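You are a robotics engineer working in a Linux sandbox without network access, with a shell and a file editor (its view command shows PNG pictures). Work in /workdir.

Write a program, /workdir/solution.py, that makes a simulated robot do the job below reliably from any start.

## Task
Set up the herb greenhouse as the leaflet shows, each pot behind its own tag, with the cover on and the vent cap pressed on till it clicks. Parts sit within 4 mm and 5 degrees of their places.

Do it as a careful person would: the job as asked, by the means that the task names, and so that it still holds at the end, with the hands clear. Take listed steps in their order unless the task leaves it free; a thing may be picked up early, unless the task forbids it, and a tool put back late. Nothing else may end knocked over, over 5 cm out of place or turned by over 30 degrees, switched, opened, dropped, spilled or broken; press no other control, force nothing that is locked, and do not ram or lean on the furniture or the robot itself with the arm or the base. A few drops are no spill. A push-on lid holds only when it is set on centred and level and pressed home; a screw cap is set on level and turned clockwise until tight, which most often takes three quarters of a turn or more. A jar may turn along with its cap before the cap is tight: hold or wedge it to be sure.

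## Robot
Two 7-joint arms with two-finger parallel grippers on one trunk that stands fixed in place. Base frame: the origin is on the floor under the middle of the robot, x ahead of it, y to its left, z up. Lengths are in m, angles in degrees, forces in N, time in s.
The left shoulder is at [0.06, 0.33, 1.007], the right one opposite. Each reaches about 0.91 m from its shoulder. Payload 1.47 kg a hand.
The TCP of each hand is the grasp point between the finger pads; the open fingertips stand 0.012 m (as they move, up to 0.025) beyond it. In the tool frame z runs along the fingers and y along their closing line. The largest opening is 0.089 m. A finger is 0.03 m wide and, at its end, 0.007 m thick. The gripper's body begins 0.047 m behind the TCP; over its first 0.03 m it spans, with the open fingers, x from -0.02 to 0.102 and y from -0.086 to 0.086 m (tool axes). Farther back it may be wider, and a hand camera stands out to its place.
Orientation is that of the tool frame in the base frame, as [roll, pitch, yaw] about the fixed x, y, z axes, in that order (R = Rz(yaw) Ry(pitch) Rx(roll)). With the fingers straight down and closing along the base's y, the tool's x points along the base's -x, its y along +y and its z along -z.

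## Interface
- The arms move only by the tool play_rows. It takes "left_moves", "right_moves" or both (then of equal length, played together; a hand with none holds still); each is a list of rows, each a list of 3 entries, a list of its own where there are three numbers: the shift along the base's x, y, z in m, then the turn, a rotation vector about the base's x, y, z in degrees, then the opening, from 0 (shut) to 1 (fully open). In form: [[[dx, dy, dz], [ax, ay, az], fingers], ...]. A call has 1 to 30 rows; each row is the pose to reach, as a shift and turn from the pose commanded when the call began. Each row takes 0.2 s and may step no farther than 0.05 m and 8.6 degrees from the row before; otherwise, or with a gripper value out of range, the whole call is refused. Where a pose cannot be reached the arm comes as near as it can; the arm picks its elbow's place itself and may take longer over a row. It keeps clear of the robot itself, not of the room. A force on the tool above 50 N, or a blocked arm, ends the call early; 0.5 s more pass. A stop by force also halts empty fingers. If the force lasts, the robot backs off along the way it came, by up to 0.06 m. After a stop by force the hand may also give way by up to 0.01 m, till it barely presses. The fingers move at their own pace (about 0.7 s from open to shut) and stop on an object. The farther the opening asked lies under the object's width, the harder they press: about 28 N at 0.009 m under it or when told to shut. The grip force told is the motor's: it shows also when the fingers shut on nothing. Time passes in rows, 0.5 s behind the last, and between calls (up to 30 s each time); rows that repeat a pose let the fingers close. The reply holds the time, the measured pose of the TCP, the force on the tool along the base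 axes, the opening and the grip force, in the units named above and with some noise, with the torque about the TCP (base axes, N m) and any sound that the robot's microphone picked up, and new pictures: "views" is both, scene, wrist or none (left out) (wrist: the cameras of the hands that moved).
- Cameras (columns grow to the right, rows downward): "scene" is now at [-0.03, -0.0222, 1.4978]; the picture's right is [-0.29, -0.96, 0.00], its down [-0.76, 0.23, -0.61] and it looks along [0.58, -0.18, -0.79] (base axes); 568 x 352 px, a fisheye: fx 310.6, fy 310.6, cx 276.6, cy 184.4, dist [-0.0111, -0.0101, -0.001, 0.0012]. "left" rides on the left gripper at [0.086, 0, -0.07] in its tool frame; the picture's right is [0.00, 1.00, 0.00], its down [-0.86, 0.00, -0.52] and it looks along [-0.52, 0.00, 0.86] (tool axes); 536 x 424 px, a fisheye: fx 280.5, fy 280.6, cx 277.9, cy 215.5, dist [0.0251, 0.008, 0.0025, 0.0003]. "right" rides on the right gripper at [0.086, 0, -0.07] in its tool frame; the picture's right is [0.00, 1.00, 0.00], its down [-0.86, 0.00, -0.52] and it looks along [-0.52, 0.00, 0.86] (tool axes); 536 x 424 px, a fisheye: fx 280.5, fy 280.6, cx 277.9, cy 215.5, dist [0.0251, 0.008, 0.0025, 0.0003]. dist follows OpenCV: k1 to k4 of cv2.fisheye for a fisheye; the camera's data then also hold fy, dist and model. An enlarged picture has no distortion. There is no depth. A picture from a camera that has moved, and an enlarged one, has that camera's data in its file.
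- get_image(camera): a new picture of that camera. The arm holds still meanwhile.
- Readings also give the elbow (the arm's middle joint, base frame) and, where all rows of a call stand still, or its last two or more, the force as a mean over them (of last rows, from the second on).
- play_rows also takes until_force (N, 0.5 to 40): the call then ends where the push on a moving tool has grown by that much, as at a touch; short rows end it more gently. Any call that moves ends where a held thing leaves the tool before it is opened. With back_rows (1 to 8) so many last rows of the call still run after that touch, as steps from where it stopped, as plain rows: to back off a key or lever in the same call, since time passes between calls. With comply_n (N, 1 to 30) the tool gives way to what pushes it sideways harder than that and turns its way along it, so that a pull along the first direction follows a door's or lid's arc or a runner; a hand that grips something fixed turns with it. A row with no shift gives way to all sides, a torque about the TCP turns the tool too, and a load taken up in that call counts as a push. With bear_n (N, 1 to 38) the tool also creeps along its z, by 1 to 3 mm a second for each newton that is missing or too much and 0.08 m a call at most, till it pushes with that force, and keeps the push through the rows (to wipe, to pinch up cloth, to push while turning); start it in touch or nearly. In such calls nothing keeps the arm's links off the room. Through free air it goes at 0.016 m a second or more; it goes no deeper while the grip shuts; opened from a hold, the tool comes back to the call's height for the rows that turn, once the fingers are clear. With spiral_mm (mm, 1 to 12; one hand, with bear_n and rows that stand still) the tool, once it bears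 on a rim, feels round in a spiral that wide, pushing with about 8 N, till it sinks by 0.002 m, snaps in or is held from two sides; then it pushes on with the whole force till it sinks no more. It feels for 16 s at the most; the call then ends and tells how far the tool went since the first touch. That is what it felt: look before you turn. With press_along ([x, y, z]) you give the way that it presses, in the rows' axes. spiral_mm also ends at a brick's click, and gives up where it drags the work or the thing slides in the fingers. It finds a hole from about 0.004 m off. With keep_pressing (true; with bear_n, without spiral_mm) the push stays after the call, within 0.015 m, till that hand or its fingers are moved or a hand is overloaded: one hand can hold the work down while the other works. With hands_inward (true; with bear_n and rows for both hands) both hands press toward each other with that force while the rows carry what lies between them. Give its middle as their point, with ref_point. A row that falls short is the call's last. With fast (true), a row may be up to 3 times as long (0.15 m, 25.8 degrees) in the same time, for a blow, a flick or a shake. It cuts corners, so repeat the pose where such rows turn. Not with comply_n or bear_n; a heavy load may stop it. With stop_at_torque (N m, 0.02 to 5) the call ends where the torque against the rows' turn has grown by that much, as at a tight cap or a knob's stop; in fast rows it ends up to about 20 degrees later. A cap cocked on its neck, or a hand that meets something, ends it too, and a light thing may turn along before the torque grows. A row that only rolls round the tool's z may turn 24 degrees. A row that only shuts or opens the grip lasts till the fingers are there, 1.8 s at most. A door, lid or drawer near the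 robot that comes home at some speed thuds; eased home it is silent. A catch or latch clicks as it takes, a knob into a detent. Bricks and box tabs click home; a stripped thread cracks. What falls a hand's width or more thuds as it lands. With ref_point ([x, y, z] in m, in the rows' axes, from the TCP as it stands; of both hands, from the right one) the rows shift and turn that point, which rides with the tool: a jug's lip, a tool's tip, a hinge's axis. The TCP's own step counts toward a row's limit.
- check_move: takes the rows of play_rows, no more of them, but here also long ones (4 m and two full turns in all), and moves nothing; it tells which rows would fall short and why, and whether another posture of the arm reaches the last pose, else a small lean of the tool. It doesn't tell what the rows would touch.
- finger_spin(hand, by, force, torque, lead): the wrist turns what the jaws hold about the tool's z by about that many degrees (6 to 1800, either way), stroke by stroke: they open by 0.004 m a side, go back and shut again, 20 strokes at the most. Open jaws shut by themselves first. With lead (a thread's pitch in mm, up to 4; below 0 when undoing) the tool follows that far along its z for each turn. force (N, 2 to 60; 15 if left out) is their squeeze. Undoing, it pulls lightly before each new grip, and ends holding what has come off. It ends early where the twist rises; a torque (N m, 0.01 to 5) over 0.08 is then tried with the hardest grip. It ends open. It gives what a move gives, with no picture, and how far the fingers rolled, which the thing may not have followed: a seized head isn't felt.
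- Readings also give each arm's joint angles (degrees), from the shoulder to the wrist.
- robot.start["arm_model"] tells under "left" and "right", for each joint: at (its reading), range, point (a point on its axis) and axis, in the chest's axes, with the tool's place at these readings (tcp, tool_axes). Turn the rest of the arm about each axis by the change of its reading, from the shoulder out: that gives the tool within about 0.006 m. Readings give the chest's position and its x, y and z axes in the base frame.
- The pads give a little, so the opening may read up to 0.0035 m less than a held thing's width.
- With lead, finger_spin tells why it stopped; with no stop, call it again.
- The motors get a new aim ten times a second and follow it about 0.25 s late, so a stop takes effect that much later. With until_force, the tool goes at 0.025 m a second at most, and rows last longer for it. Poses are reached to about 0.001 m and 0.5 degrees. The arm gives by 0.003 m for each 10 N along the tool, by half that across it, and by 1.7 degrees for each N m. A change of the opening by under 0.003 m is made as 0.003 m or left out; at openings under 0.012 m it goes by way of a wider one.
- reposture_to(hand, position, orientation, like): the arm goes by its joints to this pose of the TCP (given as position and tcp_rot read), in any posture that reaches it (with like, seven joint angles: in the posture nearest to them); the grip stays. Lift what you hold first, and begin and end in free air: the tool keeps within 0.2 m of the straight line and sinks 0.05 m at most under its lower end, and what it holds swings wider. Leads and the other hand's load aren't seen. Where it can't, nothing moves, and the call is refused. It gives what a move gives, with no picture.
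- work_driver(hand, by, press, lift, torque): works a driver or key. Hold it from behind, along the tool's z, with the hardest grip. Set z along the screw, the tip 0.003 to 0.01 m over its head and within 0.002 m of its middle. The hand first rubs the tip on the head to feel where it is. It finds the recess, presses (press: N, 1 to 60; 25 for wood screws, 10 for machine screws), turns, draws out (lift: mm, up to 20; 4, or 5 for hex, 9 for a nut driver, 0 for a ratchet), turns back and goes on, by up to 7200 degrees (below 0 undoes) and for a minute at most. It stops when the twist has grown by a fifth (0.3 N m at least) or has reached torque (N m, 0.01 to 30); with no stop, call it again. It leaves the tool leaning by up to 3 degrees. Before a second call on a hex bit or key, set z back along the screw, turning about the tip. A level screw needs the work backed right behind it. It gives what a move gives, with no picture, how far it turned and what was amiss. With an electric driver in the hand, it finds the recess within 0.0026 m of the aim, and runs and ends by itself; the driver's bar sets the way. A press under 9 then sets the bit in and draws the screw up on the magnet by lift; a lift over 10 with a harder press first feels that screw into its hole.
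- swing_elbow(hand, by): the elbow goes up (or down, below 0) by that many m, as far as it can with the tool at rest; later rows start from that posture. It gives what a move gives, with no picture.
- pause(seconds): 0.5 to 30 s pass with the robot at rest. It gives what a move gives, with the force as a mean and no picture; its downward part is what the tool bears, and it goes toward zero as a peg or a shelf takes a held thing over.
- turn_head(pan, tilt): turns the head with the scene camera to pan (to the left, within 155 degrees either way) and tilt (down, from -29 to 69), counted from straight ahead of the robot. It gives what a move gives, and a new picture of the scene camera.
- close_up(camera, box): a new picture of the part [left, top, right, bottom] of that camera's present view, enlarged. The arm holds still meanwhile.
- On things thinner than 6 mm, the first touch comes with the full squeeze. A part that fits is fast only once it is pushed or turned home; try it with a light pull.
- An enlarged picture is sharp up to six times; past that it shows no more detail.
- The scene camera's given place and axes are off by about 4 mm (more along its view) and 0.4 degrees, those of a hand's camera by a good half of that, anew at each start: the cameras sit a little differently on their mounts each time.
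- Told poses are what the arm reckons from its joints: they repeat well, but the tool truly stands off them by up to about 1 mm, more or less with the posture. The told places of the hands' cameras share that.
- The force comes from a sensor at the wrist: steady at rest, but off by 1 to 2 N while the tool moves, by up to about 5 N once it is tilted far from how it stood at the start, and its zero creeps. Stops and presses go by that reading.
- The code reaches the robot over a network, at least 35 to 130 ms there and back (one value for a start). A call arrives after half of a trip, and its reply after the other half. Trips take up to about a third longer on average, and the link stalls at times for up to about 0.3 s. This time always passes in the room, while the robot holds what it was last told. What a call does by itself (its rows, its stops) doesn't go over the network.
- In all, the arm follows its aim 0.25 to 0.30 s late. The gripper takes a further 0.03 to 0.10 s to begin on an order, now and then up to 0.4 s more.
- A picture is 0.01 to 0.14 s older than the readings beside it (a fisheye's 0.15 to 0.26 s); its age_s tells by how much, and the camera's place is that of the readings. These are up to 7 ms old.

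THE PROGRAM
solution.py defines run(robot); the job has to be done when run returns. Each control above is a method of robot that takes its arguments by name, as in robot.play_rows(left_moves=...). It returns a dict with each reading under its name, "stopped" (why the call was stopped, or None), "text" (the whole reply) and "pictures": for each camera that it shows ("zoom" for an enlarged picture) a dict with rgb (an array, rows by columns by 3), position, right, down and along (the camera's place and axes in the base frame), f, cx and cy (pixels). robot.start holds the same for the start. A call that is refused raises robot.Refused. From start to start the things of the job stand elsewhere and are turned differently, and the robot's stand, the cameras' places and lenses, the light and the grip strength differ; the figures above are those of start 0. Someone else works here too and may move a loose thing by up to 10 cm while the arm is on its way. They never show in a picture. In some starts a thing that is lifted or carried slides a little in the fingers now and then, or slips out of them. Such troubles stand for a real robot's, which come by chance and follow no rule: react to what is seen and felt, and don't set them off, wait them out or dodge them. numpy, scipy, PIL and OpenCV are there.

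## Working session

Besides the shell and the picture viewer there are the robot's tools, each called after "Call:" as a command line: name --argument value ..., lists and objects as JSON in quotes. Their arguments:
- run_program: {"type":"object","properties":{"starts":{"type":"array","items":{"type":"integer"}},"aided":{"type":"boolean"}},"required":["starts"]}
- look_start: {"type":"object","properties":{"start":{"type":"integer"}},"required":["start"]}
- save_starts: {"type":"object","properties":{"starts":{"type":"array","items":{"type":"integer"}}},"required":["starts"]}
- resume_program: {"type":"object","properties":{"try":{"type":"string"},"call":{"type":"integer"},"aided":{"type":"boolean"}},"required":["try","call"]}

Start 0 reads:
time: 0.0
left_position: [0.3278, 0.6276, 1.0843]
left_tcp_rot: [-180.0, 0.0, 180.0]
left_wrist_force: [0.0, 0.0, 0.0]
left_moment: [0.0, 0.0, 0.0]
left_width: 0.0887
left_grasp_force: 0.0
left_joint angles: [-56.4, -15.2, 7.2, 113.3, 1.9, 81.8, 130.3]
left_elbow: [0.0511, 0.3042, 1.3029]
right_position: [0.4429, -0.1343, 1.0046]
right_tcp_rot: [180.0, 0.0, 179.9]
right_wrist_force: [0.0, 0.0, 0.0]
right_moment: [0.0, 0.0, 0.0]
right_width: 0.0887
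right_grasp_force: 0.2
right_joint angles: [53.3, -9.7, -24.6, 120.2, -4.3, 68.7, -149.3]
right_elbow: [0.0761, -0.3451, 1.304]
chest position: [-0.0001, -0.0001, 1.007]
chest axes: [[1.0, 0.0, 0.0], [0.0, 1.0, 0.0], [0.0, 0.0, 1.0]]
head pan, tilt: [-17.1, 52.6]
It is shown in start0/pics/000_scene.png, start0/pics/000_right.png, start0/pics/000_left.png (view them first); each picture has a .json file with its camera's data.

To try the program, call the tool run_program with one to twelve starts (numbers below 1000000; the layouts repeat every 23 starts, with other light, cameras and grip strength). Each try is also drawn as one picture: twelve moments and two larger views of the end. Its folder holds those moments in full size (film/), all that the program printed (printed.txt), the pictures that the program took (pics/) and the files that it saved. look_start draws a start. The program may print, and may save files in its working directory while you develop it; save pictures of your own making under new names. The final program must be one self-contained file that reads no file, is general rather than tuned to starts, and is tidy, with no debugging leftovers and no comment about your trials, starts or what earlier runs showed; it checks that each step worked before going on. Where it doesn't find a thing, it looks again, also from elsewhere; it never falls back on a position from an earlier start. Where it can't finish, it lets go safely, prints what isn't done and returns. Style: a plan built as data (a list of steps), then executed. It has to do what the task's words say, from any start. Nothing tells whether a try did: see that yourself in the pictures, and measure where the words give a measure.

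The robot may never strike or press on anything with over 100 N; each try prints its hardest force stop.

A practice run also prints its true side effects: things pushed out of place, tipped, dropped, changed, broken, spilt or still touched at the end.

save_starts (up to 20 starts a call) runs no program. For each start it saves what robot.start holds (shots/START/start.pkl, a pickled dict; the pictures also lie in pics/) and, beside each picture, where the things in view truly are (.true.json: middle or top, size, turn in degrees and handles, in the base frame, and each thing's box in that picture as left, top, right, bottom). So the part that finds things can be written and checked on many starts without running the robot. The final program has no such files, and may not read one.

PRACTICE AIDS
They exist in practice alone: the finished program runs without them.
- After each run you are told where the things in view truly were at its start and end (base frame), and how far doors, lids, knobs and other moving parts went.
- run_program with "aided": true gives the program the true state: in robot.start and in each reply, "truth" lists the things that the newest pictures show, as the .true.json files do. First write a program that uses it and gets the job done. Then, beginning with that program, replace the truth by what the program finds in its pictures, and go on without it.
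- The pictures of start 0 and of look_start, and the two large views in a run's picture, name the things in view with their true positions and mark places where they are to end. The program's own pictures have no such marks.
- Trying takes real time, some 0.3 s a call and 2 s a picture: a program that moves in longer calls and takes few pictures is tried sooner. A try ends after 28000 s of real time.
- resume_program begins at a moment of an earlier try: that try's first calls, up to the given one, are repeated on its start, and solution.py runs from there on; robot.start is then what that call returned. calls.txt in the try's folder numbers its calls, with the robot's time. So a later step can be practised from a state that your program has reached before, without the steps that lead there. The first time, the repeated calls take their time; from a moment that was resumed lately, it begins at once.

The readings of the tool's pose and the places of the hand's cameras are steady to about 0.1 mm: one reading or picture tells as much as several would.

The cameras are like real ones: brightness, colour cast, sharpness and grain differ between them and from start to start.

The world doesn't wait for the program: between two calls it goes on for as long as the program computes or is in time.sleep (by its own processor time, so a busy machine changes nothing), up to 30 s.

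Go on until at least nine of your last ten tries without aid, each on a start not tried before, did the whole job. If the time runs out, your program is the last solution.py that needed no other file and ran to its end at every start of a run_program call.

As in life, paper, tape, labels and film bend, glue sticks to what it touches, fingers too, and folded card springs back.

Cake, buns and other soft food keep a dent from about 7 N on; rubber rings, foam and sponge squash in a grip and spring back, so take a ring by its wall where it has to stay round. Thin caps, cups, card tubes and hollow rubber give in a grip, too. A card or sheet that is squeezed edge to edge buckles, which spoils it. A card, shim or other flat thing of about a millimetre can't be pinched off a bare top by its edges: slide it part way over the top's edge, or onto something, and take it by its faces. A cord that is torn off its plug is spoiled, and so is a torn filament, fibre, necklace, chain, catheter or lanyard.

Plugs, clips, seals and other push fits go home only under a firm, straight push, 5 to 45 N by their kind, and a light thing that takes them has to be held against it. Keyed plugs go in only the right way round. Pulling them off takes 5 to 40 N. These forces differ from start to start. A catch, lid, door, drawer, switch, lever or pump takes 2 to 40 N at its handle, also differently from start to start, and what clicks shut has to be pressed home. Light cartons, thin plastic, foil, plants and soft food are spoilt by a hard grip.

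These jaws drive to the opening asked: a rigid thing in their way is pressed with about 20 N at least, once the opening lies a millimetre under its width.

```bash
cd /workdir; ls -laR . | head -50; nproc; free -g; python3 -V; pip list 2>/dev/null | head -60
```

```text
.:
total 16
drwxr-xr-x  4 agent agent 4096 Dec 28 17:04 .
drwxr-xr-x 22 root  root  4096 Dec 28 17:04 ..
drwxr-xr-x  2 agent agent 4096 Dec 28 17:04 pics
drwxr-xr-x  3 agent agent 4096 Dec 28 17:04 start0

./pics:
total 8
drwxr-xr-x 2 agent agent 4096 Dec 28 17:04 .
drwxr-xr-x 4 agent agent 4096 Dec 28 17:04 ..

./start0:
total 12
drwxr-xr-x 3 agent agent 4096 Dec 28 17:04 .
drwxr-xr-x 4 agent agent 4096 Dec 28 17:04 ..
drwxr-xr-x 2 agent agent 4096 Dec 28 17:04 pics

./start0/pics:
total 992
drwxr-xr-x 2 agent agent   4096 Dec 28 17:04 .
drwxr-xr-x 3 agent agent   4096 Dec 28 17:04 ..
-rw-r--r-- 1 agent agent    269 Jan  1  1970 000_left.json
-rw-r--r-- 1 agent agent 354810 Jan  1  1970 000_left.png
-rw-r--r-- 1 agent agent    271 Jan  1  1970 000_right.json
-rw-r--r-- 1 agent agent 301810 Jan  1  1970 000_right.png
-rw-r--r-- 1 agent agent    273 Jan  1  1970 000_scene.json
-rw-r--r-- 1 agent agent 333636 Jan  1  1970 000_scene.png
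2
               total        used        free      shared  buff/cache   available
Mem:               3           0           3           0           0           3
Swap:              0           0           0
Python 3.13.15
```

View /workdir/start0/pics/000_scene.png

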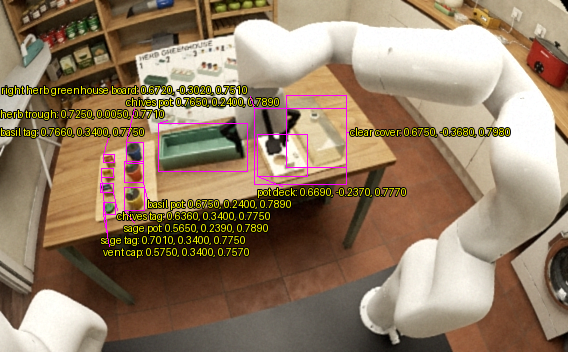

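View /workdir/start0/pics/000_right.png

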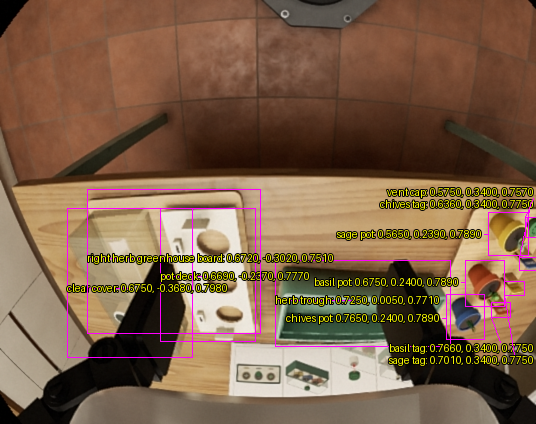

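View /workdir/start0/pics/000_left.png

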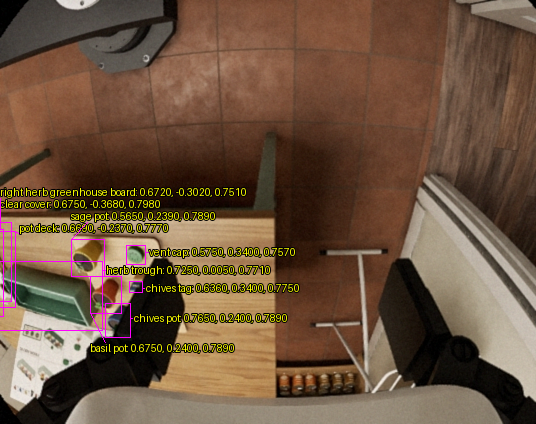

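Call:
save_starts --starts '[0,1,2,3,4,5,6,7,8,9,10,11]'

```text
shots/0: start.pkl, pics/000_scene.true.json, pics/000_right.true.json, pics/000_left.true.json
shots/1: start.pkl, pics/000_scene.true.json, pics/000_right.true.json, pics/000_left.true.json
shots/2: start.pkl, pics/000_scene.true.json, pics/000_right.true.json, pics/000_left.true.json
shots/3: start.pkl, pics/000_scene.true.json, pics/000_right.true.json, pics/000_left.true.json
shots/4: start.pkl, pics/000_scene.true.json, pics/000_right.true.json, pics/000_left.true.json
shots/5: start.pkl, pics/000_scene.true.json, pics/000_right.true.json, pics/000_left.true.json
shots/6: start.pkl, pics/000_scene.true.json, pics/000_right.true.json, pics/000_left.true.json
shots/7: start.pkl, pics/000_scene.true.json, pics/000_right.true.json, pics/000_left.true.json
shots/8: start.pkl, pics/000_scene.true.json, pics/000_right.true.json, pics/000_left.true.json
shots/9: start.pkl, pics/000_scene.true.json, pics/000_right.true.json, pics/000_left.true.json
shots/10: start.pkl, pics/000_scene.true.json, pics/000_right.true.json, pics/000_left.true.json
shots/11: start.pkl, pics/000_scene.true.json, pics/000_right.true.json, pics/000_left.true.json
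```

```bash
cd /workdir; cat start0/pics/*.json; python3 -c "
import numpy, scipy, cv2, PIL; print(numpy.__version__, scipy.__version__, cv2.__version__, PIL.__version__)
import importlib
for m in ['matplotlib','skimage','sklearn','torch','numba','mujoco']:
    try: importlib.import_module(m); print(m,'ok')
    except Exception as e: print(m,'no')
"
```

```text
{"position": [0.2417, 0.6274, 1.155], "right": [-0.0017, 1.0, -0.0004], "down": [0.8557, 0.0016, 0.5176], "along": [0.5176, 0.0005, -0.8557], "f": 280.5, "cx": 277.9, "cy": 215.5, "fy": 280.6, "dist": [0.0251, 0.008, 0.0025, 0.0003], "model": "fisheye", "age_s": 0.246}{"position": [0.3575, -0.1349, 1.0735], "right": [-0.0002, 1.0, -0.0012], "down": [0.8558, 0.0008, 0.5174], "along": [0.5174, -0.001, -0.8558], "f": 280.5, "cx": 277.9, "cy": 215.5, "fy": 280.6, "dist": [0.0251, 0.008, 0.0025, 0.0003], "model": "fisheye", "age_s": 0.193}{"position": [-0.03, -0.0222, 1.4978], "right": [-0.2944, -0.9557, 0.0], "down": [-0.7588, 0.2337, -0.6079], "along": [0.581, -0.179, -0.794], "f": 310.6, "cx": 276.6, "cy": 184.4, "fy": 310.6, "dist": [-0.0111, -0.0101, -0.001, 0.0012], "model": "fisheye", "age_s": 0.196}2.3.5 1.16.1 4.12.0 12.3.0
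matplotlib no
skimage no
sklearn no
torch no
numba no
mujoco ok
```

```bash
cd /workdir; ls -R shots/0; cat shots/0/pics/000_scene.true.json; echo; python3 -c "
import pickle
s=pickle.load(open('shots/0/start.pkl','rb'))
for k,v in s.items():
    if k=='pictures':
        for c,p in v.items(): print(c,{a:(b if a!='rgb' else b.shape) for a,b in p.items()})
    else: print(k,':',v)
"
```

```text
shots/0:
pics
start.pkl

shots/0/pics:
000_left.json
000_left.png
000_left.true.json
000_right.json
000_right.png
000_right.true.json
000_scene.json
000_scene.png
000_scene.true.json
{"time_s": 0.0, "things": [{"name": "herb trough", "centre": [0.725, 0.005, 0.771], "size": [0.28, 0.12, 0.062], "yaw": -96.0, "tilt": 0, "foot_top_z": [0.74, 0.802], "box": [158, 123, 247, 171]}, {"name": "pot deck", "centre": [0.669, -0.237, 0.777], "size": [0.266, 0.106, 0.03], "yaw": 2.0, "tilt": 0, "foot_top_z": [0.762, 0.792], "box": [257, 134, 307, 176]}, {"name": "basil pot", "centre": [0.675, 0.24, 0.789], "size": [0.054, 0.054, 0.078], "yaw": -90.0, "tilt": 0, "foot_top_z": [0.75, 0.827], "box": [124, 161, 143, 182]}, {"name": "basil tag", "centre": [0.766, 0.34, 0.775], "size": [0.036, 0.003, 0.05], "yaw": -90.0, "tilt": 1, "foot_top_z": [0.75, 0.8], "box": [103, 154, 114, 162]}, {"name": "chives pot", "centre": [0.765, 0.24, 0.789], "size": [0.054, 0.054, 0.078], "yaw": -40.0, "tilt": 0, "foot_top_z": [0.75, 0.827], "box": [126, 142, 143, 163]}, {"name": "chives tag", "centre": [0.636, 0.34, 0.775], "size": [0.036, 0.003, 0.05], "yaw": -90.0, "tilt": 1, "foot_top_z": [0.75, 0.8], "box": [100, 183, 113, 192]}, {"name": "sage pot", "centre": [0.565, 0.239, 0.789], "size": [0.054, 0.054, 0.078], "yaw": -156.0, "tilt": 0, "foot_top_z": [0.75, 0.827], "box": [124, 187, 144, 210]}, {"name": "sage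 tag", "centre": [0.701, 0.34, 0.775], "size": [0.036, 0.003, 0.05], "yaw": -90.0, "tilt": 1, "foot_top_z": [0.75, 0.8], "box": [101, 168, 113, 177]}, {"name": "clear cover", "centre": [0.675, -0.368, 0.798], "size": [0.265, 0.105, 0.097], "yaw": 2.0, "tilt": 0, "foot_top_z": [0.75, 0.847], "box": [286, 95, 346, 167]}, {"name": "vent cap", "centre": [0.575, 0.34, 0.757], "size": [0.037, 0.037, 0.014], "yaw": -90.0, "tilt": 0, "foot_top_z": [0.75, 0.764], "box": [103, 202, 115, 214]}, {"name": "right herb greenhouse board", "centre": [0.672, -0.302, 0.751], "size": [0.25, 0.3, 0.022], "yaw": -88.0, "tilt": 0, "foot_top_z": [0.74, 0.762], "box": [254, 108, 346, 184]}]}
stopped : None
text : time: 0.0
left_position: [0.3278, 0.6276, 1.0843]
left_tcp_rot: [-180.0, 0.0, 180.0]
left_wrist_force: [0.0, 0.0, 0.0]
left_moment: [0.0, 0.0, 0.0]
left_width: 0.0887
left_grasp_force: 0.0
left_joint angles: [-56.4, -15.2, 7.2, 113.3, 1.9, 81.8, 130.3]
left_elbow: [0.0511, 0.3042, 1.3029]
right_position: [0.4429, -0.1343, 1.0046]
right_tcp_rot: [180.0, 0.0, 179.9]
right_wrist_force: [0.0, 0.0, 0.0]
right_moment: [0.0, 0.0, 0.0]
right_width: 0.0887
right_grasp_force: 0.2
right_joint angles: [53.3, -9.7, -24.6, 120.2, -4.3, 68.7, -149.3]
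right_elbow: [0.0761, -0.3451, 1.304]
chest position: [-0.0001, -0.0001, 1.007]
chest axes: [[1.0, 0.0, 0.0], [0.0, 1.0, 0.0], [0.0, 0.0, 1.0]]
head pan, tilt: [-17.1, 52.6]
time : 0.0
left_position : [0.3278, 0.6276, 1.0843]
left_tcp_rot : [-180.0, 0.0, 180.0]
left_wrist_force : [0.0, 0.0, 0.0]
left_moment : [0.0, 0.0, 0.0]
left_width : 0.0887
left_grasp_force : 0.0
left_joint angles : [-56.4, -15.2, 7.2, 113.3, 1.9, 81.8, 130.3]
left_elbow : [0.0511, 0.3042, 1.3029]
right_position : [0.4429, -0.1343, 1.0046]
right_tcp_rot : [180.0, 0.0, 179.9]
right_wrist_force : [0.0, 0.0, 0.0]
right_moment : [0.0, 0.0, 0.0]
right_width : 0.0887
right_grasp_force : 0.2
right_joint angles : [53.3, -9.7, -24.6, 120.2, -4.3, 68.7, -149.3]
right_elbow : [0.0761, -0.3451, 1.304]
chest position : [-0.0001, -0.0001, 1.007]
chest axes : [[1.0, 0.0, 0.0], [0.0, 1.0, 0.0], [0.0, 0.0, 1.0]]
head pan, tilt : [-17.1, 52.6]
scene {'position': array([-0.03  , -0.0222,  1.4978]), 'right': array([-0.2944, -0.9557,  0.    ]), 'down': array([-0.7588,  0.2337, -0.6079]), 'along': array([ 0.581, -0.179, -0.794]), 'f': 310.6, 'cx': 276.6, 'cy': 184.4, 'fy': 310.6, 'dist': array([-0.0111, -0.0101, -0.001 ,  0.0012]), 'model': 'fisheye', 'age_s': 0.196, 'rgb': (352, 568, 3)}
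right {'position': array([ 0.3575, -0.1349,  1.0735]), 'right': array([-2.0e-04,  1.0e+00, -1.2e-03]), 'down': array([8.558e-01, 8.000e-04, 5.174e-01]), 'along': array([ 0.5174, -0.001 , -0.8558]), 'f': 280.5, 'cx': 277.9, 'cy': 215.5, 'fy': 280.6, 'dist': array([0.0251, 0.008 , 0.0025, 0.0003]), 'model': 'fisheye', 'age_s': 0.193, 'rgb': (424, 536, 3)}
left {'position': array([0.2417, 0.6274, 1.155 ]), 'right': array([-1.7e-03,  1.0e+00, -4.0e-04]), 'down': array([0.8557, 0.0016, 0.5176]), 'along': array([ 5.176e-01,  5.000e-04, -8.557e-01]), 'f': 280.5, 'cx': 277.9, 'cy': 215.5, 'fy': 280.6, 'dist': array([0.0251, 0.008 , 0.0025, 0.0003]), 'model': 'fisheye', 'age_s': 0.246, 'rgb': (424, 536, 3)}
arm_model : {'left': {'at': [-56.43, -15.23, 7.19, 113.35, 1.89, 81.76, 130.26], 'range': [[-175.0, 175.0], [-116.0, 118.0], [-175.0, 175.0], [-3.0, 181.0], [-175.0, 175.0], [-95.0, 178.0], [-175.0, 175.0]], 'point': [[0.06, 0.33, 0.0], [0.06, 0.33, 0.0], [0.0174, 0.2659, 0.2827], [0.0507, 0.3041, 0.2964], [0.2788, 0.5697, 0.324], [0.2788, 0.5697, 0.324], [0.3279, 0.6277, 0.227]], 'axis': [[0.0, 0.0, -1.0], [-0.8332, 0.553, 0.0], [0.1452, 0.2188, -0.9649], [-0.7598, 0.6493, 0.0329], [-0.6393, -0.7555, 0.1432], [-0.7633, 0.646, 0.0002], [0.0001, -0.0003, 1.0]], 'slides': [False, False, False, False, False, False, False], 'tcp': [0.3279, 0.6278, 0.0772], 'tool_axes': [[-1.0, -0.0003, 0.0001], [-0.0003, 1.0, 0.0003], [-0.0001, 0.0003, -1.0]]}, 'right': {'at': [53.33, -9.75, -24.57, 120.22, -4.35, 68.74, -149.29], 'range': [[-175.0, 175.0], [-116.0, 118.0], [-175.0, 175.0], [-3.0, 181.0], [-175.0, 175.0], [-95.0, 178.0], [-175.0, 175.0]], 'point': [[0.06, -0.33, 0.0], [0.06, -0.33, 0.0], [0.0304, -0.3698, 0.2888], [0.076, -0.3451, 0.2969], [0.3777, -0.1731, 0.2445], [0.3777, -0.1731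, 0.2445], [0.443, -0.1344, 0.1475]], 'axis': [[0.0, 0.0, 1.0], [-0.8021, 0.5972, 0.0], [-0.1011, -0.1358, 0.9856], [-0.4847, 0.8718, 0.0704], [0.8016, 0.475, -0.363], [-0.5099, 0.8602, -0.0003], [-0.0002, -0.0004, -1.0]], 'slides': [False, False, False, False, False, False, False], 'tcp': [0.443, -0.1345, -0.0023], 'tool_axes': [[-1.0, 0.001, 0.0002], [0.001, 1.0, -0.0004], [-0.0002, -0.0004, -1.0]]}}
```

```bash
cd /workdir; mkdir -p tmp; python3 -c "
import pickle, cv2, numpy as np, json
ims=[]
for i in range(12):
    s=pickle.load(open(f'shots/{i}/start.pkl','rb'))
    ims.append(s['pictures']['scene']['rgb'][:,:,::-1])
    print(i, s['left_position'], s['right_position'], s['head pan, tilt'], s['chest position'], s['pictures']['scene']['position'])
    seen={}
    for c in ['scene','left','right']:
        for t in json.load(open(f'shots/{i}/pics/000_{c}.true.json'))['things']: seen[t['name']]=t
    for n,t in seen.items(): print('    ',n,t['centre'],t['size'],t['yaw'],t['foot_top_z'])
H=max(i.shape[0] for i in ims);W=max(i.shape[1] for i in ims)
ims=[cv2.copyMakeBorder(i,0,H-i.shape[0],0,W-i.shape[1],0) for i in ims]
cv2.imwrite('tmp/m.png',np.vstack([np.hstack(ims[r*3:r*3+3]) for r in range(4)]))
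"
```

```text
0 [0.3278, 0.6276, 1.0843] [0.4429, -0.1343, 1.0046] [-17.1, 52.6] [-0.0001, -0.0001, 1.007] [-0.03   -0.0222  1.4978]
     herb trough [0.725, 0.005, 0.771] [0.28, 0.12, 0.062] -96.0 [0.74, 0.802]
     pot deck [0.669, -0.237, 0.777] [0.266, 0.106, 0.03] 2.0 [0.762, 0.792]
     basil pot [0.675, 0.24, 0.789] [0.054, 0.054, 0.078] -90.0 [0.75, 0.827]
     basil tag [0.766, 0.34, 0.775] [0.036, 0.003, 0.05] -90.0 [0.75, 0.8]
     chives pot [0.765, 0.24, 0.789] [0.054, 0.054, 0.078] -40.0 [0.75, 0.827]
     chives tag [0.636, 0.34, 0.775] [0.036, 0.003, 0.05] -90.0 [0.75, 0.8]
     sage pot [0.565, 0.239, 0.789] [0.054, 0.054, 0.078] -156.0 [0.75, 0.827]
     sage tag [0.701, 0.34, 0.775] [0.036, 0.003, 0.05] -90.0 [0.75, 0.8]
     clear cover [0.675, -0.368, 0.798] [0.265, 0.105, 0.097] 2.0 [0.75, 0.847]
     vent cap [0.575, 0.34, 0.757] [0.037, 0.037, 0.014] -90.0 [0.75, 0.764]
     right herb greenhouse board [0.672, -0.302, 0.751] [0.25, 0.3, 0.022] -88.0 [0.74, 0.762]
1 [0.5043, 0.3812, 1.0625] [0.3852, -0.0683, 1.0915] [-1.0, 59.0] [-0.0, -0.0, 1.0071] [-3.3600e-02 -1.2000e-03  1.4896e+00]
     herb trough [0.714, 0.098, 0.771] [0.28, 0.12, 0.062] -86.0 [0.74, 0.802]
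     pot deck [0.705, -0.159, 0.777] [0.266, 0.106, 0.03] 0.0 [0.762, 0.792]
     basil pot [0.665, 0.344, 0.789] [0.054, 0.054, 0.078] -92.0 [0.75, 0.827]
     basil tag [0.76, 0.44, 0.775] [0.036, 0.003, 0.05] -92.0 [0.75, 0.8]
     chives pot [0.755, 0.34, 0.789] [0.054, 0.054, 0.078] -42.0 [0.75, 0.827]
     chives tag [0.63, 0.445, 0.775] [0.036, 0.003, 0.05] -92.0 [0.75, 0.8]
     sage pot [0.576, 0.347, 0.789] [0.054, 0.054, 0.078] 8.0 [0.75, 0.827]
     sage tag [0.695, 0.443, 0.775] [0.036, 0.003, 0.05] -92.0 [0.75, 0.8]
     clear cover [0.706, -0.29, 0.798] [0.265, 0.105, 0.097] 0.0 [0.75, 0.847]
     vent cap [0.569, 0.447, 0.757] [0.037, 0.037, 0.014] -92.0 [0.75, 0.764]
     left herb greenhouse board [0.682, 0.388, 0.758] [0.22, 0.3, 0.036] -92.0 [0.74, 0.776]
2 [0.4504, 0.2868, 1.0397] [0.3843, -0.0753, 1.0899] [-16.0, 55.2] [0.0002, -0.0001, 1.007] [-0.0321 -0.02    1.4944]
     herb trough [0.693, 0.056, 0.771] [0.28, 0.12, 0.062] -100.0 [0.74, 0.802]
     pot deck [0.706, -0.203, 0.777] [0.266, 0.106, 0.03] -2.0 [0.762, 0.792]
     basil pot [0.675, 0.29, 0.789] [0.054, 0.054, 0.078] -90.0 [0.75, 0.827]
     basil tag [0.765, 0.39, 0.775] [0.036, 0.003, 0.05] -90.0 [0.75, 0.8]
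     chives pot [0.76, 0.275, 0.789] [0.054, 0.054, 0.078] -4.0 [0.75, 0.827]
     chives tag [0.635, 0.39, 0.775] [0.036, 0.003, 0.05] -90.0 [0.75, 0.8]
     sage pot [0.585, 0.29, 0.789] [0.054, 0.054, 0.078] 10.0 [0.75, 0.827]
     sage tag [0.7, 0.39, 0.775] [0.036, 0.003, 0.05] -90.0 [0.75, 0.8]
     clear cover [0.702, -0.334, 0.798] [0.265, 0.105, 0.097] -2.0 [0.75, 0.847]
     vent cap [0.575, 0.39, 0.757] [0.037, 0.037, 0.014] -90.0 [0.75, 0.764]
     left herb greenhouse board [0.69, 0.335, 0.758] [0.22, 0.3, 0.036] -90.0 [0.74, 0.776]
3 [0.3307, 0.6251, 1.0325] [0.3778, -0.1027, 1.1016] [-19.5, 45.3] [-0.0001, 0.0001, 1.007] [-0.0248 -0.0273  1.5077]
     herb trough [0.696, -0.007, 0.771] [0.28, 0.12, 0.062] -101.0 [0.74, 0.802]
     pot deck [0.676, -0.257, 0.777] [0.266, 0.106, 0.03] 4.0 [0.762, 0.792]
     basil pot [0.677, 0.241, 0.789] [0.054, 0.054, 0.078] -92.0 [0.75, 0.827]
     basil tag [0.771, 0.338, 0.775] [0.036, 0.003, 0.05] -92.0 [0.75, 0.8]
     chives pot [0.767, 0.238, 0.789] [0.054, 0.054, 0.078] -42.0 [0.75, 0.827]
     chives tag [0.641, 0.342, 0.775] [0.036, 0.003, 0.05] -92.0 [0.75, 0.8]
     sage pot [0.587, 0.244, 0.789] [0.054, 0.054, 0.078] 8.0 [0.75, 0.827]
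     sage tag [0.706, 0.34, 0.775] [0.036, 0.003, 0.05] -92.0 [0.75, 0.8]
     clear cover [0.684, -0.388, 0.798] [0.265, 0.105, 0.097] 4.0 [0.75, 0.847]
     vent cap [0.58, 0.344, 0.757] [0.037, 0.037, 0.014] -92.0 [0.75, 0.764]
4 [0.3316, 0.624, 1.0271] [0.3766, -0.1081, 1.0681] [1.0, 48.7] [0.0, -0.0001, 1.007] [-2.3000e-02  1.3000e-03  1.5029e+00]
     herb trough [0.704, -0.011, 0.771] [0.28, 0.12, 0.062] -91.0 [0.74, 0.802]
     pot deck [0.701, -0.259, 0.777] [0.266, 0.106, 0.03] -7.0 [0.762, 0.792]
     basil pot [0.682, 0.243, 0.789] [0.054, 0.054, 0.078] -85.0 [0.75, 0.827]
     basil tag [0.764, 0.35, 0.775] [0.036, 0.003, 0.05] -85.0 [0.75, 0.8]
     chives pot [0.771, 0.25, 0.789] [0.054, 0.054, 0.078] -35.0 [0.75, 0.827]
     chives tag [0.634, 0.339, 0.775] [0.036, 0.003, 0.05] -85.0 [0.75, 0.8]
     sage pot [0.577, 0.226, 0.789] [0.054, 0.054, 0.078] 135.0 [0.75, 0.827]
     sage tag [0.699, 0.345, 0.775] [0.036, 0.003, 0.05] -85.0 [0.75, 0.8]
     clear cover [0.685, -0.389, 0.798] [0.265, 0.105, 0.097] -7.0 [0.75, 0.847]
     vent cap [0.574, 0.335, 0.757] [0.037, 0.037, 0.014] -85.0 [0.75, 0.764]
5 [0.2829, 0.6624, 1.0749] [0.3892, -0.0385, 1.0987] [0.1, 46.0] [0.0001, -0.0, 1.0071] [-2.0600e-02  2.0000e-04  1.5068e+00]
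     herb trough [0.706, 0.112, 0.771] [0.28, 0.12, 0.062] -84.0 [0.74, 0.802]
     pot deck [0.696, -0.153, 0.777] [0.266, 0.106, 0.03] -3.0 [0.762, 0.792]
     basil pot [0.675, 0.34, 0.789] [0.054, 0.054, 0.078] -90.0 [0.75, 0.827]
     basil tag [0.765, 0.44, 0.775] [0.036, 0.003, 0.05] -90.0 [0.75, 0.8]
     chives pot [0.75, 0.338, 0.789] [0.054, 0.054, 0.078] -91.0 [0.75, 0.827]
     chives tag [0.635, 0.44, 0.775] [0.036, 0.003, 0.05] -90.0 [0.75, 0.8]
     sage pot [0.585, 0.34, 0.789] [0.054, 0.054, 0.078] 10.0 [0.75, 0.827]
     sage tag [0.7, 0.44, 0.775] [0.036, 0.003, 0.05] -90.0 [0.75, 0.8]
     clear cover [0.69, -0.284, 0.798] [0.265, 0.105, 0.097] -3.0 [0.75, 0.847]
     vent cap [0.575, 0.44, 0.757] [0.037, 0.037, 0.014] -90.0 [0.75, 0.764]
6 [0.3298, 0.6263, 1.0322] [0.3815, -0.0881, 1.0849] [0.9, 46.4] [-0.0001, 0.0001, 1.0069] [-2.1000e-02  1.2000e-03  1.5062e+00]
     herb trough [0.696, -0.005, 0.771] [0.28, 0.12, 0.062] -91.0 [0.74, 0.802]
     pot deck [0.669, -0.236, 0.777] [0.266, 0.106, 0.03] 2.0 [0.762, 0.792]
     basil pot [0.675, 0.24, 0.789] [0.054, 0.054, 0.078] -90.0 [0.75, 0.827]
     basil tag [0.766, 0.34, 0.775] [0.036, 0.003, 0.05] -90.0 [0.75, 0.8]
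     chives pot [0.765, 0.24, 0.789] [0.054, 0.054, 0.078] -40.0 [0.75, 0.827]
     chives tag [0.636, 0.34, 0.775] [0.036, 0.003, 0.05] -90.0 [0.75, 0.8]
     sage pot [0.601, 0.229, 0.789] [0.054, 0.054, 0.078] 81.0 [0.75, 0.827]
     sage tag [0.701, 0.34, 0.775] [0.036, 0.003, 0.05] -90.0 [0.75, 0.8]
     clear cover [0.674, -0.367, 0.798] [0.265, 0.105, 0.097] 2.0 [0.75, 0.847]
     vent cap [0.575, 0.34, 0.757] [0.037, 0.037, 0.014] -90.0 [0.75, 0.764]
7 [0.3291, 0.6264, 1.0718] [0.3688, -0.1311, 1.082] [4.6, 29.9] [-0.0002, 0.0, 1.0069] [-0.0107  0.0073  1.5312]
     herb trough [0.709, -0.002, 0.771] [0.28, 0.12, 0.062] -100.0 [0.74, 0.802]
     pot deck [0.699, -0.239, 0.777] [0.266, 0.106, 0.03] -1.0 [0.762, 0.792]
     basil pot [0.673, 0.243, 0.789] [0.054, 0.054, 0.078] -89.0 [0.75, 0.827]
     basil tag [0.761, 0.345, 0.775] [0.036, 0.003, 0.05] -89.0 [0.75, 0.8]
     chives pot [0.763, 0.245, 0.789] [0.054, 0.054, 0.078] -39.0 [0.75, 0.827]
     chives tag [0.632, 0.342, 0.775] [0.036, 0.003, 0.05] -89.0 [0.75, 0.8]
     sage pot [0.598, 0.236, 0.789] [0.054, 0.054, 0.078] 26.0 [0.75, 0.827]
     sage tag [0.697, 0.344, 0.775] [0.036, 0.003, 0.05] -89.0 [0.75, 0.8]
     clear cover [0.696, -0.37, 0.798] [0.265, 0.105, 0.097] -1.0 [0.75, 0.847]
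     vent cap [0.571, 0.341, 0.757] [0.037, 0.037, 0.014] -89.0 [0.75, 0.764]
8 [0.333, 0.6234, 1.0715] [0.4485, -0.1153, 1.0378] [-4.3, 56.8] [0.0001, -0.0001, 1.0071] [-0.0313 -0.0053  1.4923]
     herb trough [0.73, -0.014, 0.771] [0.28, 0.12, 0.062] -85.0 [0.74, 0.802]
     pot deck [0.674, -0.248, 0.777] [0.266, 0.106, 0.03] -1.0 [0.762, 0.792]
     basil pot [0.675, 0.24, 0.789] [0.054, 0.054, 0.078] -90.0 [0.75, 0.827]
     basil tag [0.766, 0.34, 0.775] [0.036, 0.003, 0.05] -90.0 [0.75, 0.8]
     chives pot [0.765, 0.24, 0.789] [0.054, 0.054, 0.078] -40.0 [0.75, 0.827]
     chives tag [0.636, 0.34, 0.775] [0.036, 0.003, 0.05] -90.0 [0.75, 0.8]
     sage pot [0.567, 0.224, 0.789] [0.054, 0.054, 0.078] -36.0 [0.75, 0.827]
     sage tag [0.701, 0.34, 0.775] [0.036, 0.003, 0.05] -90.0 [0.75, 0.8]
     clear cover [0.671, -0.379, 0.798] [0.265, 0.105, 0.097] -1.0 [0.75, 0.847]
     vent cap [0.575, 0.34, 0.757] [0.037, 0.037, 0.014] -90.0 [0.75, 0.764]
     right herb greenhouse board [0.672, -0.313, 0.751] [0.25, 0.3, 0.022] -91.0 [0.74, 0.762]
9 [0.4252, 0.3223, 1.001] [0.3795, -0.0979, 1.0963] [-2.3, 47.0] [0.0, -0.0, 1.0069] [-0.0215 -0.0032  1.5053]
     herb trough [0.725, 0.092, 0.771] [0.28, 0.12, 0.062] -82.0 [0.74, 0.802]
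     pot deck [0.693, -0.152, 0.777] [0.266, 0.106, 0.03] 2.0 [0.762, 0.792]
     basil pot [0.669, 0.338, 0.789] [0.054, 0.054, 0.078] -88.0 [0.75, 0.827]
     basil tag [0.755, 0.441, 0.775] [0.036, 0.003, 0.05] -88.0 [0.75, 0.8]
     chives pot [0.771, 0.329, 0.789] [0.054, 0.054, 0.078] -146.0 [0.75, 0.827]
     chives tag [0.625, 0.436, 0.775] [0.036, 0.003, 0.05] -88.0 [0.75, 0.8]
     sage pot [0.579, 0.334, 0.789] [0.054, 0.054, 0.078] 12.0 [0.75, 0.827]
     sage tag [0.69, 0.439, 0.775] [0.036, 0.003, 0.05] -88.0 [0.75, 0.8]
     clear cover [0.698, -0.283, 0.798] [0.265, 0.105, 0.097] 2.0 [0.75, 0.847]
     vent cap [0.575, 0.418, 0.757] [0.037, 0.037, 0.014] -61.0 [0.75, 0.764]
     left herb greenhouse board [0.682, 0.383, 0.758] [0.22, 0.3, 0.036] -88.0 [0.74, 0.776]
10 [0.3501, 0.6061, 1.0459] [0.4247, -0.1834, 1.0356] [-23.4, 66.5] [-0.0001, -0.0001, 1.0068] [-0.0477 -0.0236  1.4812]
     herb trough [0.718, -0.049, 0.771] [0.28, 0.12, 0.062] -105.0 [0.74, 0.802]
     pot deck [0.699, -0.315, 0.777] [0.266, 0.106, 0.03] -5.0 [0.762, 0.792]
     basil pot [0.675, 0.19, 0.789] [0.054, 0.054, 0.078] -90.0 [0.75, 0.827]
     basil tag [0.765, 0.29, 0.775] [0.036, 0.003, 0.05] -90.0 [0.75, 0.8]
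     chives pot [0.779, 0.205, 0.789] [0.054, 0.054, 0.078] 24.0 [0.75, 0.827]
     chives tag [0.635, 0.29, 0.775] [0.036, 0.003, 0.05] -90.0 [0.75, 0.8]
     sage pot [0.585, 0.19, 0.789] [0.054, 0.054, 0.078] 10.0 [0.75, 0.827]
     sage tag [0.7, 0.29, 0.775] [0.036, 0.003, 0.05] -90.0 [0.75, 0.8]
     clear cover [0.689, -0.445, 0.798] [0.265, 0.105, 0.097] -5.0 [0.75, 0.847]
     vent cap [0.581, 0.278, 0.757] [0.037, 0.037, 0.014] -159.0 [0.75, 0.764]
     right herb greenhouse board [0.694, -0.38, 0.751] [0.25, 0.3, 0.022] -95.0 [0.74, 0.762]
11 [0.3988, 0.2348, 1.1004] [0.3873, -0.0595, 1.0621] [-5.9, 46.9] [0.0002, -0.0001, 1.007] [-0.0218 -0.0082  1.5054]
     herb trough [0.719, 0.108, 0.771] [0.28, 0.12, 0.062] -98.0 [0.74, 0.802]
     pot deck [0.676, -0.139, 0.777] [0.266, 0.106, 0.03] 1.0 [0.762, 0.792]
     basil pot [0.673, 0.341, 0.789] [0.054, 0.054, 0.078] -89.0 [0.75, 0.827]
     basil tag [0.762, 0.443, 0.775] [0.036, 0.003, 0.05] -89.0 [0.75, 0.8]
     chives pot [0.763, 0.343, 0.789] [0.054, 0.054, 0.078] -39.0 [0.75, 0.827]
     chives tag [0.632, 0.441, 0.775] [0.036, 0.003, 0.05] -89.0 [0.75, 0.8]
     sage pot [0.583, 0.331, 0.789] [0.054, 0.054, 0.078] 7.0 [0.75, 0.827]
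     sage tag [0.697, 0.442, 0.775] [0.036, 0.003, 0.05] -89.0 [0.75, 0.8]
     clear cover [0.678, -0.27, 0.798] [0.265, 0.105, 0.097] 1.0 [0.75, 0.847]
     vent cap [0.571, 0.44, 0.757] [0.037, 0.037, 0.014] -89.0 [0.75, 0.764]
```

View /workdir/tmp/m.png

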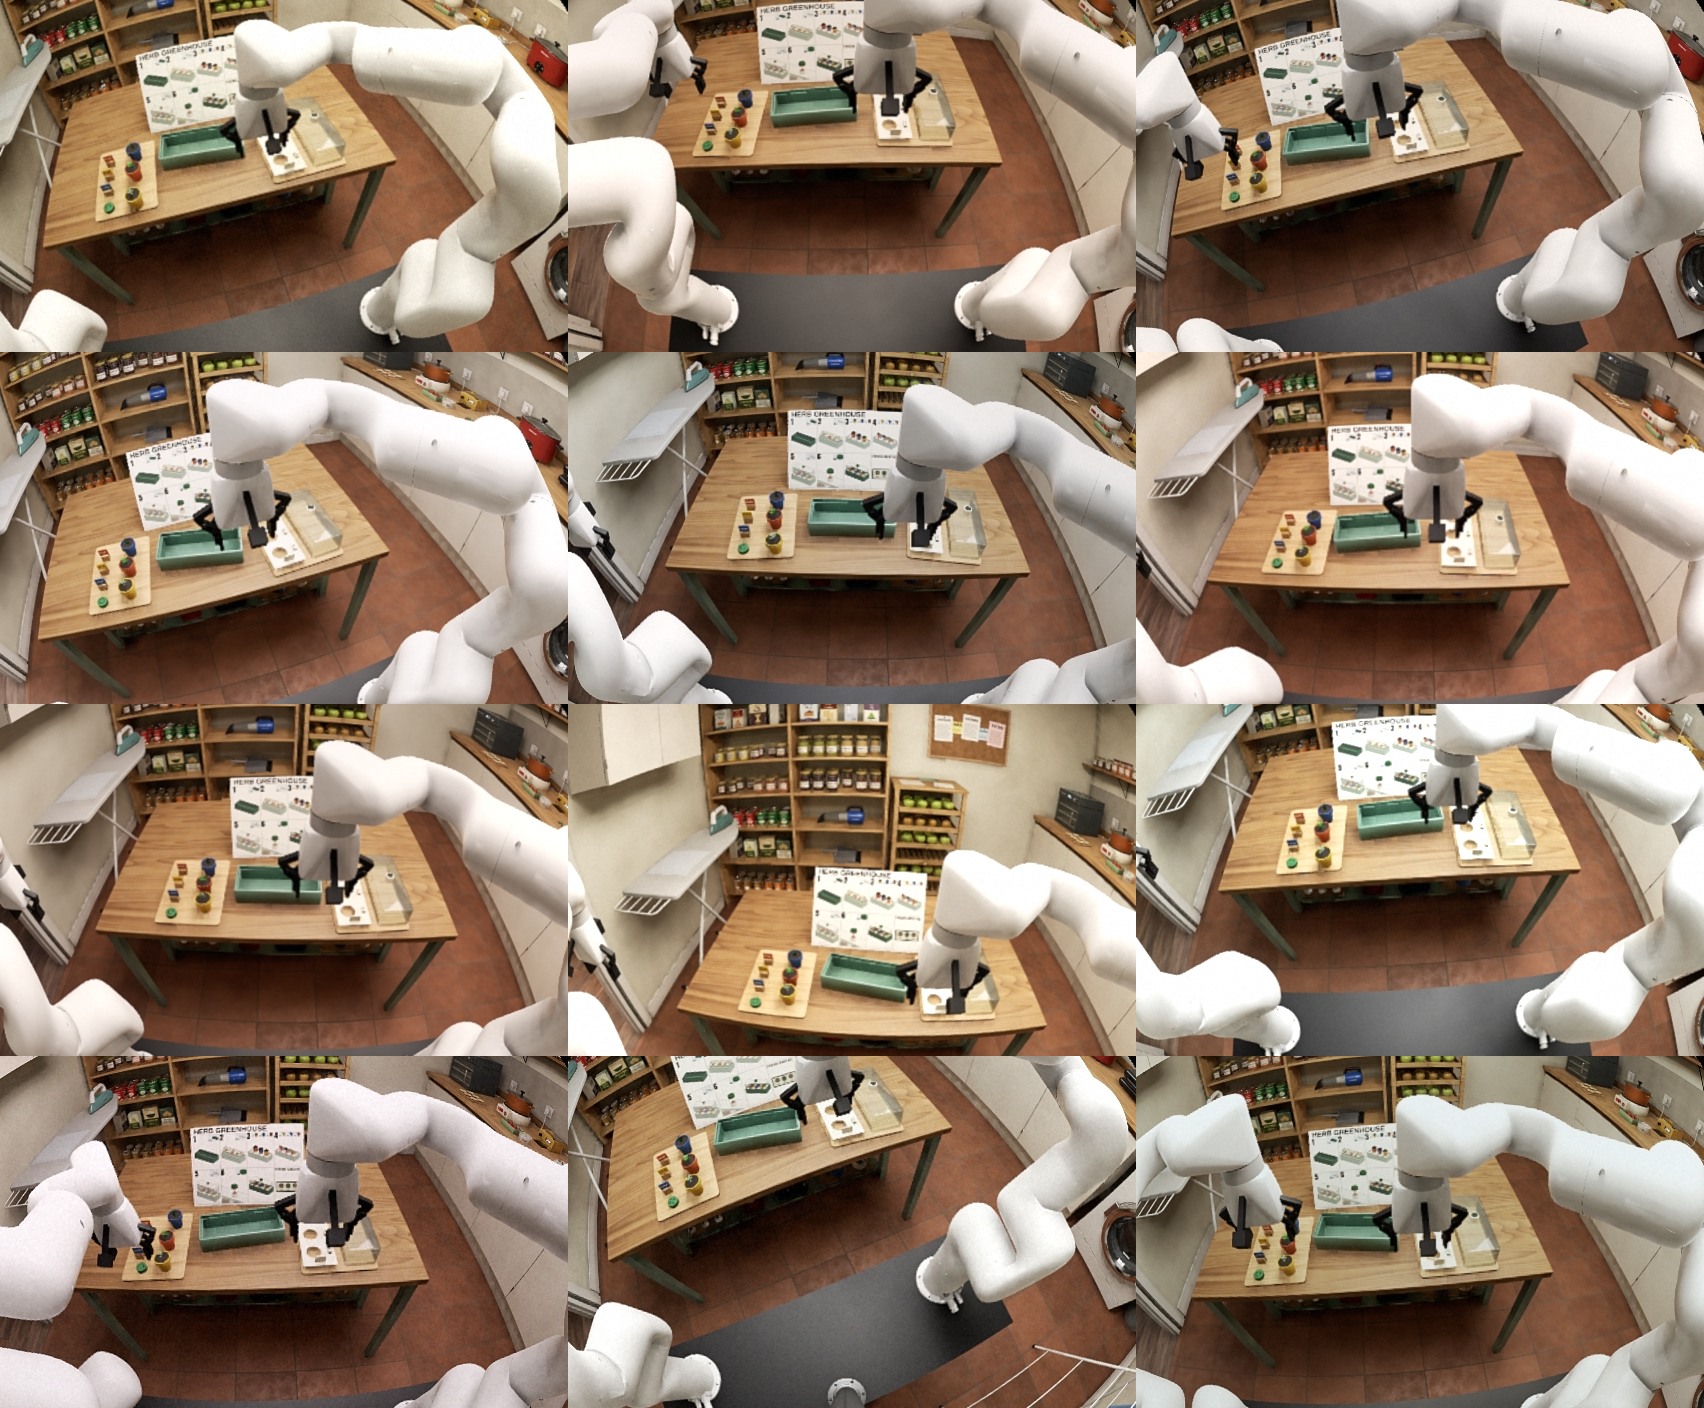

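```bash
cd /workdir; cat > lib0.py <<'EOF'
import numpy as np, cv2, pickle
from scipy.spatial.transform import Rotation as Rot

def down(yaw=0.0, pitch=0.0):
    """Fingers down; yaw 0: camera on the robot's side, looking ahead."""
    R0 = np.diag([-1.0, 1.0, -1.0])
    return Rot.from_euler('z', yaw, degrees=True).as_matrix() @ Rot.from_euler('y', -pitch, degrees=True).as_matrix() @ R0

class Arm:
    def __init__(s, robot, side):
        s.robot, s.side = robot, side
        s.read(robot.start)
        s.p, s.R = s.mp.copy(), s.mR.copy()
        s.g = min(1.0, s.width / 0.0887)
    def read(s, r):
        s.r = r
        s.mp = np.array(r[s.side + '_position'])
        s.mR = Rot.from_euler('xyz', r[s.side + '_tcp_rot'], degrees=True).as_matrix()
        s.width = r[s.side + '_width']
        s.F = np.array(r[s.side + '_wrist_force'])
    def rows(s, p, R, g, step, astep=8.0, hold=0):
        d = np.array(p) - s.p
        rv = Rot.from_matrix(R @ s.R.T).as_rotvec(degrees=True)
        n = max(1, int(np.ceil(max(np.linalg.norm(d) / step, np.linalg.norm(rv) / astep))))
        return [[(d * k / n).tolist(), (rv * k / n).tolist(), g] for k in list(range(1, n + 1)) + [n] * hold]
    def go(s, p=None, R=None, g=None, step=0.04, hold=0, **kw):
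        p = s.p if p is None else np.array(p, float)
        R = s.R if R is None else R
        g = s.g if g is None else g
        while True:
            rows = s.rows(p, R, g, step, hold=hold)
            part = rows[:30]
            r = s.robot.play_rows(**{s.side + '_moves': part}, **kw)
            s.read(r); s.g = g
            if r['stopped']:
                print('STOP', r['text'])
                s.p, s.R = s.mp.copy(), s.mR.copy()
                return r
            s.p = s.p + np.array(part[-1][0]); s.R = Rot.from_rotvec(part[-1][1], degrees=True).as_matrix() @ s.R
            if len(rows) <= 30:
                if np.linalg.norm(s.mp - s.p) > 0.004: print('SHORT', s.p, r['text'])
                return r
EOF
cat > mk.sh <<'EOF'
#!/bin/bash
cat "$@" > /workdir/solution.py
EOF
chmod +x mk.sh
cat > e1.py <<'EOF'

def run(robot):
    L, Rr = Arm(robot, 'left'), Arm(robot, 'right')
    r = Rr.go([0.45, -0.45, 1.05], down(0)); print(r['text']); print(r.keys())
    r = robot.turn_head(pan=0, tilt=40); print(r['text'])
    r = robot.close_up(camera='scene', box=[210, 80, 350, 190]); print(r['text'])
    print({k: v for k, v in r['pictures']['zoom'].items() if k != 'rgb'}, r['pictures']['zoom']['rgb'].shape)
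    r = Rr.go([0.66, 0.0, 1.02], down(0, 25), hold=2, views='wrist'); print(r['text'])
    r = robot.close_up(camera='right', box=[100, 60, 436, 330]); print(r['text'])
    print({k: v for k, v in r['pictures']['zoom'].items() if k != 'rgb'}, r['pictures']['zoom']['rgb'].shape)
    r = Rr.go([0.72, 0.0, 0.95], down(0, 0), hold=2, views='wrist'); print(r['text'])
    r = Rr.go([0.66, -0.25, 0.95], down(0, 0), hold=2, views='wrist'); print(r['text'])
    r = Rr.go([0.66, -0.37, 0.95], down(0, 0), hold=2, views='wrist'); print(r['text'])
    r = L.go([0.62, 0.30, 0.93], down(0, 0), hold=2, views='wrist'); print(r['text'])
EOF
./mk.sh lib0.py e1.py
```

```text
(no output)
```

Call:
run_program --starts '[0]' --aided true

```text
start 0: the program ran to its end; ended at 18 s after 9 calls; force stops 0; side effects: none; picture: runs/002_start0/film.png
truly, at the start (base frame, m): herb trough middle [0.725, 0.005, 0.771], turned -96.0 degrees; pot deck middle [0.669, -0.237, 0.777], turned 2.0 degrees; basil pot middle [0.675, 0.24, 0.789], turned -90.0 degrees; basil tag middle [0.766, 0.34, 0.775], turned -90.0 degrees; chives pot middle [0.765, 0.24, 0.789], turned -40.0 degrees; chives tag middle [0.636, 0.34, 0.775], turned -90.0 degrees; sage pot middle [0.565, 0.239, 0.789], turned -156.0 degrees; sage tag middle [0.701, 0.34, 0.775], turned -90.0 degrees; clear cover middle [0.675, -0.368, 0.798], turned 2.0 degrees; vent cap middle [0.575, 0.34, 0.757], turned -90.0 degrees; right herb greenhouse board middle [0.672, -0.302, 0.751], turned -88.0 degrees
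truly, at the end (base frame, m): herb trough middle [0.725, 0.005, 0.771], turned -96.0 degrees; pot deck middle [0.669, -0.237, 0.777], turned 2.0 degrees; basil pot middle [0.675, 0.24, 0.789], turned -90.0 degrees; basil tag middle [0.766, 0.34, 0.775], turned -90.0 degrees; chives pot middle [0.765, 0.24, 0.789], turned -40.0 degrees; chives tag middle [0.636, 0.34, 0.775], turned -90.0 degrees; sage pot middle [0.565, 0.239, 0.789], turned -156.0 degrees; sage tag middle [0.701, 0.34, 0.775], turned -90.0 degrees; clear cover middle [0.675, -0.368, 0.798], turned 2.0 degrees; vent cap middle [0.575, 0.34, 0.757], turned -90.0 degrees; left herb greenhouse board middle [0.69, 0.285, 0.758], turned -90.0 degrees; right herb greenhouse board middle [0.672, -0.302, 0.751], turned -88.0 degrees
 0.2]
left_mean force: [-0.05, 0.03, -0.14]
left_moment: [0.02, -0.06, 0.01]
left_width: 0.0887
left_grasp_force: 0.1
left_joint angles: [-56.4, -15.2, 7.2, 113.3, 1.9, 81.8, 130.3]
left_elbow: [0.0511, 0.3042, 1.3029]
right_position: [0.641, -0.3705, 0.9703]
right_tcp_rot: [-180.0, 7.4, -179.8]
right_wrist_force: [-0.1, 0.1, -0.1]
right_mean force: [-0.47, 0.0, 0.05]
right_moment: [-0.02, -0.04, 0.01]
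right_width: 0.0887
right_grasp_force: 0.0
right_joint angles: [-37.0, 19.6, 38.0, 97.8, -13.6, 59.7, -175.4]
right_elbow: [0.1892, -0.387, 1.2691]
right joints allow a turn about the tool's z of: [360.0, 0.0]
chest position: [-0.0001, -0.0001, 1.007]
chest axes: [[1.0, -0.0001, 0.0], [0.0001, 1.0, 0.0], [0.0, 0.0, 1.0]]
head pan, tilt: [0.0, 39.9]
time: 13.6
left_position: [0.3279, 0.6275, 1.0844]
left_tcp_rot: [-180.0, 0.0, 180.0]
left_wrist_force: [-0.4, -0.2, 0.2]
left_mean force: [-0.05, 0.03, -0.14]
left_moment: [0.02, -0.06, 0.01]
left_width: 0.0887
left_grasp_force: 0.1
left_joint angles: [-56.4, -15.2, 7.2, 113.3, 1.9, 81.8, 130.3]
left_elbow: [0.0511, 0.3042, 1.3029]
right_position: [0.641, -0.3705, 0.9703]
right_tcp_rot: [-180.0, 7.4, -179.8]
right_wrist_force: [-0.1, 0.1, -0.1]
right_mean force: [-0.47, 0.0, 0.05]
right_moment: [-0.02, -0.04, 0.01]
right_width: 0.0887
right_grasp_force: 0.0
right_joint angles: [-37.0, 19.6, 38.0, 97.8, -13.6, 59.7, -175.4]
right_elbow: [0.1892, -0.387, 1.2691]
right joints allow a turn about the tool's z of: [360.0, 0.0]
chest position: [-0.0001, -0.0001, 1.007]
chest axes: [[1.0, -0.0001, 0.0], [0.0001, 1.0, 0.0], [0.0, 0.0, 1.0]]
head pan, tilt: [0.0, 39.9]
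time: 17.5
left_position: [0.6203, 0.3003, 0.9298]
left_tcp_rot: [-180.0, 0.0, 180.0]
left_wrist_force: [-0.1, 0.0, -0.5]
left_mean force: [0.33, -0.32, -0.01]
left_moment: [0.0, -0.01, 0.0]
left_width: 0.0887
left_grasp_force: 0.1
left_joint angles: [28.3, 21.5, -29.4, 98.3, 11.6, 63.2, 175.3]
left_elbow: [0.204, 0.2819, 1.2631]
right_position: [0.6409, -0.3708, 0.9703]
right_tcp_rot: [-180.0, 7.4, -179.8]
right_wrist_force: [-0.4, 0.1, 0.1]
right_mean force: [-0.34, 0.15, 0.0]
right_moment: [-0.03, -0.07, -0.01]
right_width: 0.0887
right_grasp_force: 0.0
right_joint angles: [-36.9, 19.6, 37.9, 97.8, -13.5, 59.7, -175.4]
right_elbow: [0.1892, -0.387, 1.2691]
left joints allow a turn about the tool's z of: [360.0, 0.0]
chest position: [-0.0001, -0.0001, 1.007]
chest axes: [[1.0, -0.0001, 0.0], [0.0001, 1.0, 0.0], [0.0, 0.0, 1.0]]
head pan, tilt: [0.0, 39.9]
```

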